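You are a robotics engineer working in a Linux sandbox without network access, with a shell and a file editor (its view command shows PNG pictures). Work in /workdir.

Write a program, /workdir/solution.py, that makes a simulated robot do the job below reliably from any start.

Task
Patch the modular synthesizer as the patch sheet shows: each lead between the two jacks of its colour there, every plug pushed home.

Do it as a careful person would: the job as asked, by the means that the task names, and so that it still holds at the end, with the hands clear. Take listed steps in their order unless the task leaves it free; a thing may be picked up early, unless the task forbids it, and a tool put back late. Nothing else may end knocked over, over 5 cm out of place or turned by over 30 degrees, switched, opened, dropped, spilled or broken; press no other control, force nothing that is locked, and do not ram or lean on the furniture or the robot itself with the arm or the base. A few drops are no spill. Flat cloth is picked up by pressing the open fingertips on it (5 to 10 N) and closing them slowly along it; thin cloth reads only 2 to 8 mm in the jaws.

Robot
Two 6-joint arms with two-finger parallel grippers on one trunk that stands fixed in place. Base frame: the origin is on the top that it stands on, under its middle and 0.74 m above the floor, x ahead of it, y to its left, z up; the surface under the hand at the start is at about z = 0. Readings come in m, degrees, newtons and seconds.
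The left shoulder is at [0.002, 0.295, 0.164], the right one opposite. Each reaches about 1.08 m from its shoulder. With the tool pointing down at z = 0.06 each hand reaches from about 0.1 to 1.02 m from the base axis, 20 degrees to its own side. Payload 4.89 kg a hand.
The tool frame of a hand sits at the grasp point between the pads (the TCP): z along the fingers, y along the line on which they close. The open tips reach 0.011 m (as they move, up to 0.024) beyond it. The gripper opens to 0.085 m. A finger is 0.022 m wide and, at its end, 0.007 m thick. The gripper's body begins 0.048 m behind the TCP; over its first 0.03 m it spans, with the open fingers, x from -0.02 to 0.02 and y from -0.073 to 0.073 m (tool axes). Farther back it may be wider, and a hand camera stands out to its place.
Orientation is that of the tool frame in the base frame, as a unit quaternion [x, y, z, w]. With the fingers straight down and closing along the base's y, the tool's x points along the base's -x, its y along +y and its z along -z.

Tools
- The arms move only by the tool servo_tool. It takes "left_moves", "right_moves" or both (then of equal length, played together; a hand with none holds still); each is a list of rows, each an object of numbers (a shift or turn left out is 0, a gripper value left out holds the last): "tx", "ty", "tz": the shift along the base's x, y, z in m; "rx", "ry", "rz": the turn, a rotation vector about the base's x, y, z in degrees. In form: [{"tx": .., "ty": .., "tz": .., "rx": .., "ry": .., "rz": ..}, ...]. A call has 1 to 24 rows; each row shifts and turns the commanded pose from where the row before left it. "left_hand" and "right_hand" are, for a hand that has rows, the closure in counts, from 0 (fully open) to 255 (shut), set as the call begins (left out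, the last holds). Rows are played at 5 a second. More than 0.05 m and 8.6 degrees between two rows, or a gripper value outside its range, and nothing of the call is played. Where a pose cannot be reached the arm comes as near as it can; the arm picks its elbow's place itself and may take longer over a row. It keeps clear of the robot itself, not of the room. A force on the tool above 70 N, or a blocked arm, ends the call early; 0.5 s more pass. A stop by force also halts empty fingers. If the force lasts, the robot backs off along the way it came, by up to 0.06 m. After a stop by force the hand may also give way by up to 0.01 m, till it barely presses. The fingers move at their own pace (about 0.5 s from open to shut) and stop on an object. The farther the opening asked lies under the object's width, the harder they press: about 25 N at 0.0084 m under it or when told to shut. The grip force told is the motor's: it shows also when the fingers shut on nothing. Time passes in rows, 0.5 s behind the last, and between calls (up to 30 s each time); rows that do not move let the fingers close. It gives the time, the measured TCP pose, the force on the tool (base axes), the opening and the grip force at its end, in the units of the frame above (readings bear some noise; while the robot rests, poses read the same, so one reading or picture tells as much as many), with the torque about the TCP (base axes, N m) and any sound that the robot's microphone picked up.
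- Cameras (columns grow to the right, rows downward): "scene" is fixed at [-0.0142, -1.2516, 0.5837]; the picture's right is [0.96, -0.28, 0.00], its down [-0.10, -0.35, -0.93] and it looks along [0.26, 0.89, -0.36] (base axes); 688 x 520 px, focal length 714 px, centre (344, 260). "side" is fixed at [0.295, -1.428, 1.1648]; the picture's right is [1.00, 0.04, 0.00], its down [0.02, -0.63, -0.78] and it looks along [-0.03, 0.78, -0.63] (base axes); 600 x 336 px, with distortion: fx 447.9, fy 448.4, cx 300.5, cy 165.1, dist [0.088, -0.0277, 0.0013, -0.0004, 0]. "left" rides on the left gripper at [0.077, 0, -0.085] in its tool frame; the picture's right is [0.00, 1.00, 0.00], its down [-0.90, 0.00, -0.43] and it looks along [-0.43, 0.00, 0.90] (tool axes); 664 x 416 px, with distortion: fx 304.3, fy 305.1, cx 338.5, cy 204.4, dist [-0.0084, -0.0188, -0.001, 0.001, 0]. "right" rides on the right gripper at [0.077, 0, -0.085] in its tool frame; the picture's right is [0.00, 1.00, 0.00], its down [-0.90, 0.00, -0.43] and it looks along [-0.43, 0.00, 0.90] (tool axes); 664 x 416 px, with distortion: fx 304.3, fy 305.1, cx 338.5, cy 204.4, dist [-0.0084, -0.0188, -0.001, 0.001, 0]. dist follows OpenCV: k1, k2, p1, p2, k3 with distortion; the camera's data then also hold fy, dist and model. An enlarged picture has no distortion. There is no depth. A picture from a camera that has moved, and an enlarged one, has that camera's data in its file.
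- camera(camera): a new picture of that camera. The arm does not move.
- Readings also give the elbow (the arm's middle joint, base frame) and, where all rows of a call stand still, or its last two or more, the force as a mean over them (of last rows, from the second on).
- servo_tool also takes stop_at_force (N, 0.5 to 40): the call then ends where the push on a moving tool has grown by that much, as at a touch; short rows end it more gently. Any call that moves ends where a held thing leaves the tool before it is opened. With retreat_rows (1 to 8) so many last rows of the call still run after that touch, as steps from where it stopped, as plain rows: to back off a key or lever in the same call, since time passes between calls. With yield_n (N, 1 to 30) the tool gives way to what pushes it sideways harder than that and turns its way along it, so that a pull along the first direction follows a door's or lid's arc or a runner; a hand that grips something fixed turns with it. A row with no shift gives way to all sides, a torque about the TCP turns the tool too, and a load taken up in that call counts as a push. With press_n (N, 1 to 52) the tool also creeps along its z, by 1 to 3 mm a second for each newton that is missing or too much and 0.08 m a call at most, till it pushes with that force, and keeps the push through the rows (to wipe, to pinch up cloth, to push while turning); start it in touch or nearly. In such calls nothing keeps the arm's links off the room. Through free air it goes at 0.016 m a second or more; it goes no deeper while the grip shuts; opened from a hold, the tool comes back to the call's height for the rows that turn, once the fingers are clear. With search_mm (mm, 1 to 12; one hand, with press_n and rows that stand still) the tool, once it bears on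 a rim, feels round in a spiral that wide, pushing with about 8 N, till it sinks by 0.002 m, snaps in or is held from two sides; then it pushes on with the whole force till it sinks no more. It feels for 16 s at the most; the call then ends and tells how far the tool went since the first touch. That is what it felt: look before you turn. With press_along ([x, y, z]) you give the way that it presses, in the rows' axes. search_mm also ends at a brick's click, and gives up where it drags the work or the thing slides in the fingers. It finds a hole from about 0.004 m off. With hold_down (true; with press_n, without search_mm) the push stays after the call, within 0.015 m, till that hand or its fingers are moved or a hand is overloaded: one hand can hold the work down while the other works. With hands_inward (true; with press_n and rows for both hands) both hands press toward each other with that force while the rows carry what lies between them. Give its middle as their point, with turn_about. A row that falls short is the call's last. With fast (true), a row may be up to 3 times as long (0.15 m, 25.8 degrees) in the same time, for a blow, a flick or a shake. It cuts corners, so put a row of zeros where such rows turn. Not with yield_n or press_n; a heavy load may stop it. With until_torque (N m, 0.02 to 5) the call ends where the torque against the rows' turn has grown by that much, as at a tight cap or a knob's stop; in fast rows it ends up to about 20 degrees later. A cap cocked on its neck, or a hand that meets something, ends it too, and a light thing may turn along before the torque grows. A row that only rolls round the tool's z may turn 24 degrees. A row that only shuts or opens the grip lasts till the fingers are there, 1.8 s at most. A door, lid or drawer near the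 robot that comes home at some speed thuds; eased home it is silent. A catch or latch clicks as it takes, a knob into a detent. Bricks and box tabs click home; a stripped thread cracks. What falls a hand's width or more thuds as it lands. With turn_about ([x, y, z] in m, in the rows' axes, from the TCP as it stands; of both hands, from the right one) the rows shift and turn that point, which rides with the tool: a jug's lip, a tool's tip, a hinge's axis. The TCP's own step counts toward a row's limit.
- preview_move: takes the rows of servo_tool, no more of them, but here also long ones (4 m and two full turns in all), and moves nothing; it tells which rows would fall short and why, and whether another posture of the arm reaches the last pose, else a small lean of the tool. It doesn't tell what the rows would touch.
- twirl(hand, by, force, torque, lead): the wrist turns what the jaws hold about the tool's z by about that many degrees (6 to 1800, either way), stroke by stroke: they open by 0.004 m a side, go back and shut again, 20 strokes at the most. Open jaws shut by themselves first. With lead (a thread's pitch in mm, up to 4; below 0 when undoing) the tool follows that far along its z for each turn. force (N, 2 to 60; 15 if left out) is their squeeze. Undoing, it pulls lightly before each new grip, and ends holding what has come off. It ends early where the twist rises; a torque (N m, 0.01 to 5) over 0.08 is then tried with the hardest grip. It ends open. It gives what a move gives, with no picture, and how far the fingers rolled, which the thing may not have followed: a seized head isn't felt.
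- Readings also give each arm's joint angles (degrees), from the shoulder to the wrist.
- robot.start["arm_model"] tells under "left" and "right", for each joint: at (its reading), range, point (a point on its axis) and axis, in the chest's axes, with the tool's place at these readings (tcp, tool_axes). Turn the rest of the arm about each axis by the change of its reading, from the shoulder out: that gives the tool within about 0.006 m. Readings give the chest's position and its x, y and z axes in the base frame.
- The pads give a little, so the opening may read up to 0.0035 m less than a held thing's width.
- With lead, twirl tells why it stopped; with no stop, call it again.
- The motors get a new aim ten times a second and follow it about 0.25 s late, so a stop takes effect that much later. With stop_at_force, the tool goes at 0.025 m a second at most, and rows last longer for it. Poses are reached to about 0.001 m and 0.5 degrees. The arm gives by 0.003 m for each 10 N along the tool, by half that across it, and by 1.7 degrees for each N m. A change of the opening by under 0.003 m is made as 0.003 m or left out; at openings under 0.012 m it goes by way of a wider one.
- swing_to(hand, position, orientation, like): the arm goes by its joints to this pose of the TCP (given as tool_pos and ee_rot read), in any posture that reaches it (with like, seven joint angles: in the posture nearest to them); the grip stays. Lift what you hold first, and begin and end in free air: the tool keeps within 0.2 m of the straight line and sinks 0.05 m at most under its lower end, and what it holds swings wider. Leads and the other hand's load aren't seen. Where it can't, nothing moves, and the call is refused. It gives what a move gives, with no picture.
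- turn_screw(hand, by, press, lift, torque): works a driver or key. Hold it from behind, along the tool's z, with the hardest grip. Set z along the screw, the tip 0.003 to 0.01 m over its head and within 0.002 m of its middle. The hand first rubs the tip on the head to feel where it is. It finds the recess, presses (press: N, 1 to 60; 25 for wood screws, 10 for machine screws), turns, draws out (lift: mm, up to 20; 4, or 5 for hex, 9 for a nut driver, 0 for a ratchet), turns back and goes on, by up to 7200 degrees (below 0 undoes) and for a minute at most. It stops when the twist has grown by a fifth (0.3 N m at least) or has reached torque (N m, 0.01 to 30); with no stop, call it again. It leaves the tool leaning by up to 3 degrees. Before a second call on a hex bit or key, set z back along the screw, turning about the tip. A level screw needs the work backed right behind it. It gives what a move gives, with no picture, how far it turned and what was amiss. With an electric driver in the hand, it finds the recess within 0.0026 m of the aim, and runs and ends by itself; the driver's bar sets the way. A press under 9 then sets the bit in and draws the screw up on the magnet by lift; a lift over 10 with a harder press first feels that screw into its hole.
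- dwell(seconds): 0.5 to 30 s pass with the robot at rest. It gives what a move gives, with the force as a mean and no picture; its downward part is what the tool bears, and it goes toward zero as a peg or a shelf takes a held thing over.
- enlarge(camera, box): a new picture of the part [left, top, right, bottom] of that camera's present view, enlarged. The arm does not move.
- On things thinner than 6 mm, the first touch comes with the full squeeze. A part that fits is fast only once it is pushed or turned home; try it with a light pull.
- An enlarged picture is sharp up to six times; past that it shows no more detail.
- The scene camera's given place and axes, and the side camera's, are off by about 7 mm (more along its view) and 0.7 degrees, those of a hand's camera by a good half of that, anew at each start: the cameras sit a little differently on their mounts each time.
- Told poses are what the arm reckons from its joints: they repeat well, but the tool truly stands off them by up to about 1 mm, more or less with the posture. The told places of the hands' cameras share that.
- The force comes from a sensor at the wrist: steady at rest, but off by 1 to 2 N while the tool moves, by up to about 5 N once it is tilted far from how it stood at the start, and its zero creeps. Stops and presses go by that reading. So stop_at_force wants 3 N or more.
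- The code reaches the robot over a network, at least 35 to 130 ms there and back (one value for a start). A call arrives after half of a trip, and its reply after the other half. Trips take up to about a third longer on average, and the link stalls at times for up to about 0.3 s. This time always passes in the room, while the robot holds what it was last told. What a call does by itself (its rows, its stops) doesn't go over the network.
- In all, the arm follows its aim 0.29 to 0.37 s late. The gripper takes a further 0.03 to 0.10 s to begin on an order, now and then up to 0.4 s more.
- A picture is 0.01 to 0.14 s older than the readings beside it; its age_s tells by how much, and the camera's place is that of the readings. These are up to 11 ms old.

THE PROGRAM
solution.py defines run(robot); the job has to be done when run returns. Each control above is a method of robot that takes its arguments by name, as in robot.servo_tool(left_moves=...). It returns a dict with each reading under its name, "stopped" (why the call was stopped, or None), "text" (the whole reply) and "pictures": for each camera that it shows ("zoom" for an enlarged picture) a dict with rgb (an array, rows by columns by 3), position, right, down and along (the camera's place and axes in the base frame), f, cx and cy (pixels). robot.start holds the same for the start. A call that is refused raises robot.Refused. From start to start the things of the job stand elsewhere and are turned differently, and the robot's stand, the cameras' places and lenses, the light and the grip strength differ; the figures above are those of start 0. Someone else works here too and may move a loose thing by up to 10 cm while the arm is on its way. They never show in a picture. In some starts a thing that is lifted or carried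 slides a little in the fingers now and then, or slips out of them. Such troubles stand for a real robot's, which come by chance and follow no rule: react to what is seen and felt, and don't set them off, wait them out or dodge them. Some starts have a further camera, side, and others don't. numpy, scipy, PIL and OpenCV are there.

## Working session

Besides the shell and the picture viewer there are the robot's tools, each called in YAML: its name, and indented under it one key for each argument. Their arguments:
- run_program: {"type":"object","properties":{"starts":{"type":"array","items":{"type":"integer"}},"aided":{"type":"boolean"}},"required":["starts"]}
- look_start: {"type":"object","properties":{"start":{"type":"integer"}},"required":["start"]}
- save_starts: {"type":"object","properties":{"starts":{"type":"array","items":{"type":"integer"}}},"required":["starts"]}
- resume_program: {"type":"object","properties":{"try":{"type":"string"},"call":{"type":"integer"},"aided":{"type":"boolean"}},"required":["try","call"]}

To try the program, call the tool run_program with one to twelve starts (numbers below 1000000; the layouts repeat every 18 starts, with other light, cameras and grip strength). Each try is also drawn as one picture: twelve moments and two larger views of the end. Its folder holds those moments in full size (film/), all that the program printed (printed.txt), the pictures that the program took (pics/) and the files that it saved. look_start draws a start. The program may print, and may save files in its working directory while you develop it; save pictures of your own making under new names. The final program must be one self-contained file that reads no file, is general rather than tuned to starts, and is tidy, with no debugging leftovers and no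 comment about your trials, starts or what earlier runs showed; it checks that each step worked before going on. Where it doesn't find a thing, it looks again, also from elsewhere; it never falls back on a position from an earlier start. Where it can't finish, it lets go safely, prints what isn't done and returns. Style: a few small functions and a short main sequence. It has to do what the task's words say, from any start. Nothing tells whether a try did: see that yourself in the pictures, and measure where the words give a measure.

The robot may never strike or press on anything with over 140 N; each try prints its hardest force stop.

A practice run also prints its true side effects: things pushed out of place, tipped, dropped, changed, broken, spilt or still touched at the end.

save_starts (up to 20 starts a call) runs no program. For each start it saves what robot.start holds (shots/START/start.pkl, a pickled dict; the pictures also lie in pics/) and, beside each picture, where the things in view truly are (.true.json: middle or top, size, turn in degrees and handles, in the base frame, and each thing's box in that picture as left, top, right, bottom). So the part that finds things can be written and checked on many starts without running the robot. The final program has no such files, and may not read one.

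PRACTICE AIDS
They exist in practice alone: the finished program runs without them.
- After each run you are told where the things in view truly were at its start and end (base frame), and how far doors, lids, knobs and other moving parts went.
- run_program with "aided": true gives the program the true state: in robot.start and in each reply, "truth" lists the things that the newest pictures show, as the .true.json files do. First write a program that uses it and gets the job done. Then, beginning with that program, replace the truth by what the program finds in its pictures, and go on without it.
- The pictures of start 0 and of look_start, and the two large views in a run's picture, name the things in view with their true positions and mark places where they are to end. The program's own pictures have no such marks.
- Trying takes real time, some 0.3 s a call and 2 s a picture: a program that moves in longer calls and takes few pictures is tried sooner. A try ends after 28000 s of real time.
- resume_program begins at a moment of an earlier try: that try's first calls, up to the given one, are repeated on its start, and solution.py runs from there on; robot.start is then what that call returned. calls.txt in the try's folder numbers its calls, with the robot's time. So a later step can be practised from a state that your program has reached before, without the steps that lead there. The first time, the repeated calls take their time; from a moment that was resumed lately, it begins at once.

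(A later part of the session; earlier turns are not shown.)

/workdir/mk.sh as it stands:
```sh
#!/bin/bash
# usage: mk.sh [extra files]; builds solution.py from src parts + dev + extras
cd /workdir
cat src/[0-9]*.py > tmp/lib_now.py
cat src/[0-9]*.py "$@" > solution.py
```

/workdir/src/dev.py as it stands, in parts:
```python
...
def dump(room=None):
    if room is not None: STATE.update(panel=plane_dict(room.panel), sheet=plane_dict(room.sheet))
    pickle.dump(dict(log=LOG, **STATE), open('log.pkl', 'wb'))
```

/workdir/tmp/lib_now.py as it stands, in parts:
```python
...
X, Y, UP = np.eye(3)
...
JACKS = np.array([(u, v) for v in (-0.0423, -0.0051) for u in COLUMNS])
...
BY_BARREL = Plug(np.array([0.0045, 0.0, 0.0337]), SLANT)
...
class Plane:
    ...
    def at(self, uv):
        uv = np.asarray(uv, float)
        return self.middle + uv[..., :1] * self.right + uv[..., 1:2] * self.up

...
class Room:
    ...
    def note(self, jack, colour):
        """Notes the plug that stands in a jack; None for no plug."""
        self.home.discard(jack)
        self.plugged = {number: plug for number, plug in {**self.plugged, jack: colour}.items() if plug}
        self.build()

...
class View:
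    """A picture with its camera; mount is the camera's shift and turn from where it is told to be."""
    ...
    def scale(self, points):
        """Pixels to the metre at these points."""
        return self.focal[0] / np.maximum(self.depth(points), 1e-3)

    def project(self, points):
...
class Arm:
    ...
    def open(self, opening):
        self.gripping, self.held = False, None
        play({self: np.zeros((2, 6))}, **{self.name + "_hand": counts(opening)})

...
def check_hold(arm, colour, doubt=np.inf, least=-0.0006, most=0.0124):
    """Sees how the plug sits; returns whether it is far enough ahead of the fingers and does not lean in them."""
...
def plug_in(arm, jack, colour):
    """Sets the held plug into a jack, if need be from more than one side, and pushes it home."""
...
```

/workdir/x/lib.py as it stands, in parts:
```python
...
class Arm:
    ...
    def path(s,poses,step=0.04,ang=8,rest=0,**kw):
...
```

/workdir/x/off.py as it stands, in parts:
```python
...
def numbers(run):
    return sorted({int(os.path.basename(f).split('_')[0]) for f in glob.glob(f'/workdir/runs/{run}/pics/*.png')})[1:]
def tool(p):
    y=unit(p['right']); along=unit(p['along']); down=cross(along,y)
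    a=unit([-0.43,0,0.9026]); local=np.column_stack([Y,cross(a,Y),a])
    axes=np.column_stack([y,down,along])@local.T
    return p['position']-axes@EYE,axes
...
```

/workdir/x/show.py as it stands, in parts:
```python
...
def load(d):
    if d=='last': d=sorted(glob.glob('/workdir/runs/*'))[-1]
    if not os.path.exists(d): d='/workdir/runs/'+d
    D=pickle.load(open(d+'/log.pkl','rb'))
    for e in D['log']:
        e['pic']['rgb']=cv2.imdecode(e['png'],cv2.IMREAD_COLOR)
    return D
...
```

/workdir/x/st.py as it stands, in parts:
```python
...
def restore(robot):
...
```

View /workdir/tmp/a.png

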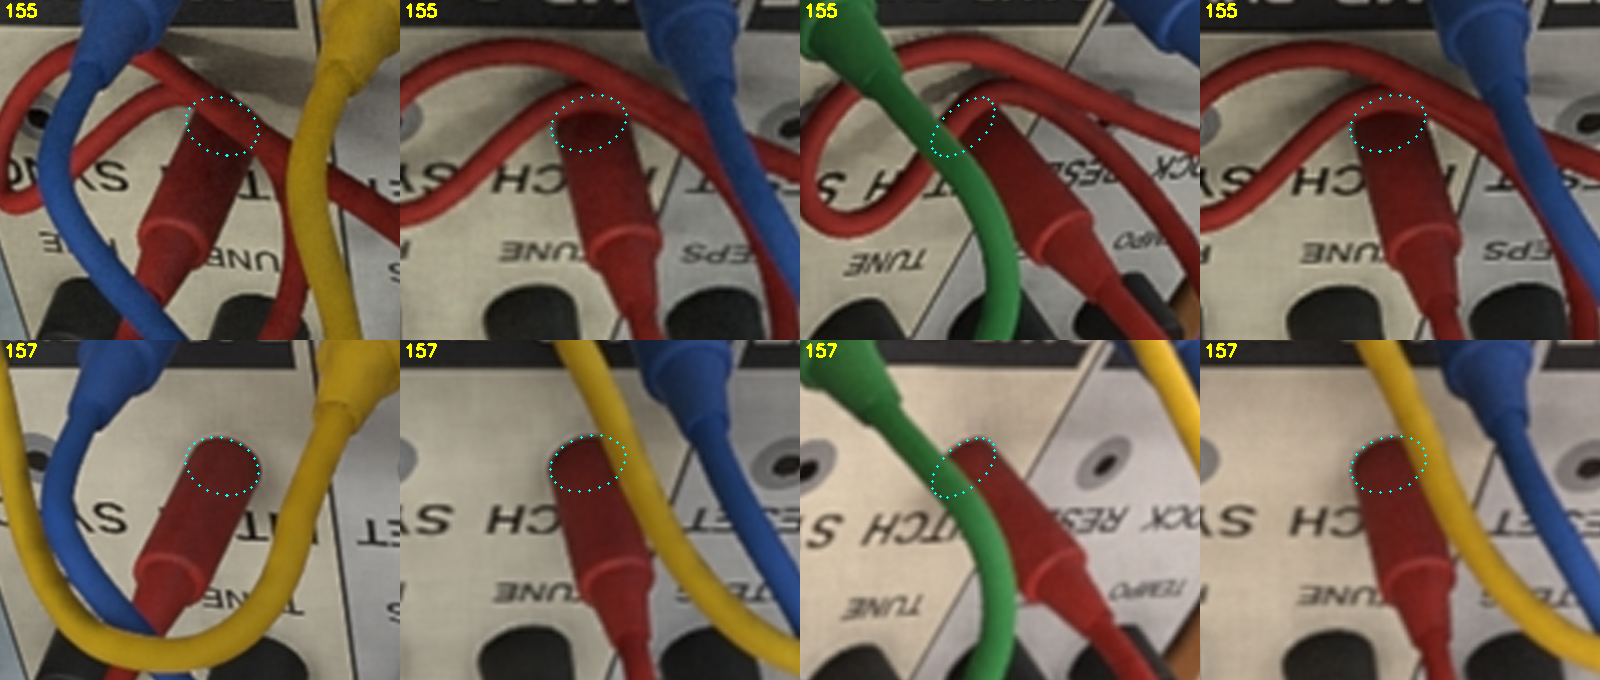

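```bash
cd /workdir && python x/state2.py 040_start155 > x/st.py && cat > x/e46.py <<'E'

def reds(robot, room, tag):
    v = View(robot.start['pictures']['scene'], np.zeros(6), np.zeros(2)); c = room.panel.at(JACKS[12]) + 0.02 * UP
    px = v.project(c); r = 0.06 * v.scale(c)
    z = robot.enlarge(camera='scene', box=[int(x) for x in (px[0] - r * 1.3, px[1] - r, px[0] + r * 1.3, px[1] + r)])
    print(tag, [{k: t.get(k) for k in ('centre', 'tilt', 'foot_top_z')} for t in z.get('truth') or [] if t['name'] == 'red plug'])

def run(robot):
    arms, room = restore(robot); L, R = arms; robot = L.robot
    room.note(0, 'red'); room.home.add(0)
    try:
        R.held = BY_BARREL; check_hold(R, 'red')
        for name in ('ease', 'open'):
            def wrap(f, name=name):
                def g(self, *a):
                    reds(robot, room, 'before ' + name); f(self, *a); reds(robot, room, 'after ' + name)
                return g
            setattr(Arm, name, wrap(getattr(Arm, name)))
        plug_in(R, 12, 'red')
        reds(robot, room, 'left')
    finally:
        dump(room)
E
./mk.sh src/dev.py x/st.py x/e46.py; python - <<'E'
import sys; sys.path.insert(0,'x')
from off import *
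run='040_start155'
ns=numbers(run)
L=[l.split() for l in open(f'/workdir/runs/{run}/calls.txt')]
E=[int(l[0]) for l in L if l[3][0] in 'ec']
m=dict(zip(E,ns))
print([(e,m[e]) for e in E if 100<=e<=140])
E
```

```text
[(102, 129), (106, 134), (119, 149), (120, 150), (124, 155), (139, 172)]
```

resume_program:
  try: "040_start155"
  call: 118
  aided: true

```text
start 155: the program ran to its end; ended at 299 s after 33 calls; force stops 0; side effects: none; picture: runs/041_start155/film.png
truly, at the start (base frame, m): red patch lead middle [0.204, 0.331, 0.003]; red plug middle [0.224, 0.236, 0.006], turned 164.0 degrees; red plug middle [0.261, 0.252, 0.006], turned 170.0 degrees; yellow patch lead middle [0.201, -0.254, 0.003]; yellow plug middle [0.212, -0.158, 0.006], turned 125.0 degrees; yellow plug middle [0.25, -0.171, 0.006], turned -1.0 degrees; blue patch lead middle [0.518, -0.262, 0.003]; blue plug middle [0.467, -0.18, 0.006], turned 100.0 degrees; blue plug middle [0.505, -0.166, 0.006], turned 170.0 degrees; green patch lead middle [0.314, -0.303, 0.004]; green plug middle [0.29, -0.205, 0.006], turned 7.0 degrees; green plug middle [0.333, -0.211, 0.006], turned -28.0 degrees; orange patch lead middle [0.297, 0.353, 0.003]; orange plug middle [0.368, 0.287, 0.006], turned 56.0 degrees; purple patch lead middle [0.367, -0.236, 0.003]; purple plug middle [0.384, -0.143, 0.006], turned 11.0 degrees
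truly, at the end (base frame, m): red patch lead middle [0.351, 0.139, 0.076]; red plug middle [0.363, 0.126, 0.059], turned -155.0 degrees; red plug middle [0.326, 0.187, 0.059], turned -116.0 degrees; yellow patch lead middle [0.201, -0.254, 0.003]; yellow plug middle [0.212, -0.158, 0.006], turned 125.0 degrees; yellow plug middle [0.25, -0.171, 0.006], turned -1.0 degrees; blue patch lead middle [0.518, -0.262, 0.003]; blue plug middle [0.467, -0.18, 0.006], turned 100.0 degrees; blue plug middle [0.505, -0.166, 0.006], turned 170.0 degrees; green patch lead middle [0.314, -0.303, 0.004]; green plug middle [0.29, -0.205, 0.006], turned 7.0 degrees; green plug middle [0.333, -0.211, 0.006], turned -28.0 degrees; orange patch lead middle [0.297, 0.353, 0.003]; orange plug middle [0.336, 0.264, 0.006], turned 167.0 degrees; orange plug middle [0.368, 0.287, 0.006], turned 56.0 degrees; purple patch lead middle [0.367, -0.236, 0.003]
before ease [{'centre': [0.366, 0.134, 0.073], 'tilt': 1, 'foot_top_z': [0.048, 0.098]}, {'centre': [0.326, 0.187, 0.059], 'tilt': 1, 'foot_top_z': [0.034, 0.084]}]
after ease [{'centre': [0.366, 0.134, 0.073], 'tilt': 1, 'foot_top_z': [0.048, 0.098]}, {'centre': [0.326, 0.187, 0.059], 'tilt': 1, 'foot_top_z': [0.034, 0.084]}]
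before ease [{'centre': [0.363, 0.126, 0.059], 'tilt': 1, 'foot_top_z': [0.034, 0.084]}, {'centre': [0.326, 0.187, 0.059], 'tilt': 0, 'foot_top_z': [0.034, 0.084]}]
after ease [{'centre': [0.363, 0.126, 0.059], 'tilt': 1, 'foot_top_z': [0.034, 0.084]}, {'centre': [0.326, 0.187, 0.059], 'tilt': 0, 'foot_top_z': [0.034, 0.084]}]
before open [{'centre': [0.363, 0.126, 0.059], 'tilt': 1, 'foot_top_z': [0.034, 0.084]}, {'centre': [0.326, 0.187, 0.059], 'tilt': 0, 'foot_top_z': [0.034, 0.084]}]
after open [{'centre': [0.363, 0.126, 0.059], 'tilt': 1, 'foot_top_z': [0.034, 0.085]}, {'centre': [0.326, 0.187, 0.059], 'tilt': 0, 'foot_top_z': [0.034, 0.084]}]
before open [{'centre': [0.363, 0.126, 0.059], 'tilt': 1, 'foot_top_z': [0.034, 0.085]}, {'centre': [0.326, 0.187, 0.059], 'tilt': 0, 'foot_top_z': [0.034, 0.084]}]
after open [{'centre': [0.363, 0.126, 0.059], 'tilt': 1, 'foot_top_z': [0.034, 0.085]}, {'centre': [0.326, 0.187, 0.059], 'tilt': 0, 'foot_top_z': [0.034, 0.084]}]
left [{'centre': [0.363, 0.126, 0.059], 'tilt': 1, 'foot_top_z': [0.034, 0.085]}, {'centre': [0.326, 0.187, 0.059], 'tilt': 0, 'foot_top_z': [0.034, 0.084]}]
```

```bash
cd /workdir && ./mk.sh && cmp solution.py solution_039.py && cmp solution.py runs/040_start194/solution.py && echo same; awk 'length>120' solution.py | wc -l; grep -nE "open\(['\"]|pickle|truth|TODO|debug|import os|start [0-9]" solution.py; python -m pyflakes solution.py 2>&1 | head; python x/aims.py '039_*' | cut -c1-170; python x/aims.py '040_*' | cut -c1-170
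python - <<'E'
import sys; sys.path.insert(0,'x')
from off import *
def meta(run,n):
    d=json.load(open(glob.glob(f'/workdir/runs/{run}/pics/{n:03d}_*.json')[0])); return {k:(np.array(v) if isinstance(v,list) else v) for k,v in d.items()}
for d in sorted(glob.glob('runs/039_*')+glob.glob('runs/040_*')):
    run=os.path.basename(d); ns=numbers(run)
    L=[l.split() for l in open(d+'/calls.txt')]; E=[int(l[0]) for l in L if l[3][0] in 'ec']
    P=[tool(meta(run,n)) for n in ns]
    picks=sum(0.03<p[0][2]<0.075 and p[1][2,2]<-0.84 for p in P)
    both=sum(b==a+1 and P[k][0][2]>0.195 for k,(a,b) in enumerate(zip(E,E[1:])) if k>14)
    print(run[-3:],len(L),'pics',len(ns),'picks',picks,'good catches',both, 'fine',sum(meta(run,n)['f']>1000 and p[0][2]>0.195 and p[0][2]<0.3 and p[1][2,2]>-0.93 for n,p in zip(ns,P)))
E
```

```text
same
0
python3.13: No module named pyflakes
144
141 1 l (327, 332) call 288 np 3 after 16 h 179 lean -2.6 side_off -0.4 high 0.7 slide 4.9 slant 35.3 [0.8 0.2]
141 15 l (447, 452) call 402 np 3 after 13 h 180 lean -2.7 side_off -0.4 high 1.1 slide 4.2 slant 35.2 [1.6 0. ]
141 6 l (616, 621) call 565 np 3 after 13 h 180 lean -2.2 side_off 0.4 high 1.3 slide 4.1 slant 35.3 [1.2 0.2]
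142 2 l (229, 235) call 198 np 3 after 13 h 180 lean -3.3 side_off -0.4 high 1.3 slide 3.5 slant 35.0 [0.4 0.4]
142 4 l (519, 524) call 471 np 3 after 25 h 180 lean -2.8 side_off -1.0 high 1.0 slide 3.1 slant 35.0 [ 0.6 -0. ]
145 6 l (661, 666) call 607 np 3 after 13 h 180 lean 3.1 side_off 1.1 high -1.7 slide 5.1 slant 35.5 [-0.6 -0.2]
146 1 l (229, 234) call 196 np 3 after 25 h 195 lean 1.6 side_off 0.4 high -0.8 slide 5.0 slant 35.4 [ 0.4 -0.2]
146 14 r (360, 367) call 320 np 4 after 31 h 105 lean -1.2 side_off 0.1 high 0.4 slide 3.8 slant 34.8 [0.6 1.2]
146 15 l (475, 482) call 430 np 4 after 13 h 180 lean 0.1 side_off -0.4 high -0.0 slide 5.1 slant 35.0 [ 0.2 -0.4]
149 0 l (128, 133) call 106 np 2 after 31 h 195 lean -1.6 side_off 0.5 high 0.8 slide 3.8 slant 35.0 [1.2 0.4]
149 4 l (548, 553) call 497 np 3 after 13 h 180 lean -2.2 side_off -0.6 high 0.8 slide 4.7 slant 35.1 [ 1. -0.]
151 12 r (158, 163) call 134 np 3 after 13 h 105 lean -3.1 side_off 0.5 high 1.0 slide 3.9 slant 35.0 [-3.   2.4]
151 4 l (527, 532) call 479 np 3 after 13 h 180 lean -2.1 side_off 1.0 high 0.8 slide 4.1 slant 34.6 [ 1.2 -0. ]
151 19 r (669, 674) call 617 np 3 after 13 h 105 lean -2.5 side_off 1.3 high 0.6 slide 4.2 slant 35.0 [-1.6  2. ]
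152 14 r (248, 254) call 215 np 3 after 25 h 105 lean -1.2 side_off -0.5 high 0.6 slide 4.0 slant 35.3 [-0.  1.]
152 1 l (340, 345) call 300 np 3 after 15 h 180 lean 2.1 side_off -0.2 high -1.2 slide 4.8 slant 34.9 [-0.2 -0.2]
152 6 l (636, 641) call 584 np 3 after 13 h 180 lean 2.3 side_off 0.3 high -0.9 slide 4.1 slant 35.3 [ 0.  -0.6]
145
155 15 l (450, 457) call 404 np 4 after 13 h 181 lean -0.5 side_off 0.9 high -0.1 slide 5.0 slant 35.0 [0.4 0. ]
155 4 l (527, 540) call 484 np 5 after 13 h 181 lean -0.5 side_off 0.3 high -0.0 slide 5.1 slant 34.7 [0.2 0.2]
155 6 l (641, 648) call 588 np 4 after 13 h 180 lean -1.3 side_off 0.2 high 0.4 slide 4.8 slant 34.8 [0. 0.]
156 14 r (266, 271) call 231 np 3 after 25 h 106 lean -0.3 side_off 0.4 high 0.3 slide 4.3 slant 35.1 [0.4 1. ]
156 18 r (566, 571) call 516 np 3 after 13 h 105 lean -2.7 side_off -0.3 high 1.3 slide 4.1 slant 35.1 [0.2 0.4]
174 4 l (534, 547) call 493 np 5 after 13 h 180 lean -1.5 side_off -0.3 high 0.2 slide 2.1 slant 35.2 [ 0.4 -0.2]
174 18 r (561, 566) call 511 np 3 after 13 h 105 lean -2.1 side_off -0.7 high 1.0 slide 3.5 slant 34.8 [-0.4  0.2]
175 4 l (519, 532) call 478 np 5 after 15 h 180 lean -0.1 side_off -0.3 high 0.0 slide 5.3 slant 35.2 [ 1.  -0.2]
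176 1 l (247, 252) call 213 np 3 after 5 h 195 lean 5.0 side_off 0.1 high -2.9 slide 5.6 slant 34.8 [1.  0.4]
176 15 l (469, 476) call 424 np 4 after 13 h 180 lean -0.4 side_off -1.4 high -0.0 slide 4.0 slant 34.9 [ 0.4 -0.4]
192 0 l (130, 134) call 108 np 2 after 13 h 180 lean -2.0 side_off 0.2 high 1.0 slide 4.1 slant 35.1 [0.6 0.4]
192 12 r (150, 155) call 126 np 3 after 14 h 105 lean 3.1 side_off -0.6 high -1.2 slide 5.5 slant 35.0 [ 0.2 -1.8]
192 4 l (567, 580) call 524 np 5 after 15 h 180 lean -1.3 side_off -0.6 high 0.6 slide 4.5 slant 34.7 [1.2 0.4]
141 610 pics 148 picks 6 good catches 6 fine 12
142 627 pics 152 picks 6 good catches 6 fine 12
143 608 pics 152 picks 6 good catches 6 fine 12
144 639 pics 156 picks 6 good catches 6 fine 12
145 650 pics 162 picks 6 good catches 6 fine 14
146 652 pics 154 picks 6 good catches 6 fine 12
147 611 pics 152 picks 6 good catches 6 fine 12
148 629 pics 160 picks 6 good catches 6 fine 12
149 710 pics 169 picks 6 good catches 6 fine 13
150 617 pics 152 picks 6 good catches 6 fine 12
151 642 pics 159 picks 6 good catches 7 fine 13
152 628 pics 152 picks 6 good catches 6 fine 12
153 612 pics 152 picks 6 good catches 6 fine 12
154 614 pics 148 picks 6 good catches 6 fine 12
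155 637 pics 156 picks 6 good catches 6 fine 12
156 642 pics 157 picks 5 good catches 6 fine 13
157 602 pics 148 picks 6 good catches 6 fine 12
158 602 pics 148 picks 6 good catches 6 fine 12
169 616 pics 152 picks 6 good catches 6 fine 12
174 699 pics 170 picks 5 good catches 6 fine 12
175 614 pics 150 picks 6 good catches 6 fine 12
176 639 pics 160 picks 6 good catches 6 fine 12
192 671 pics 166 picks 5 good catches 6 fine 13
194 605 pics 148 picks 6 good catches 6 fine 12
```

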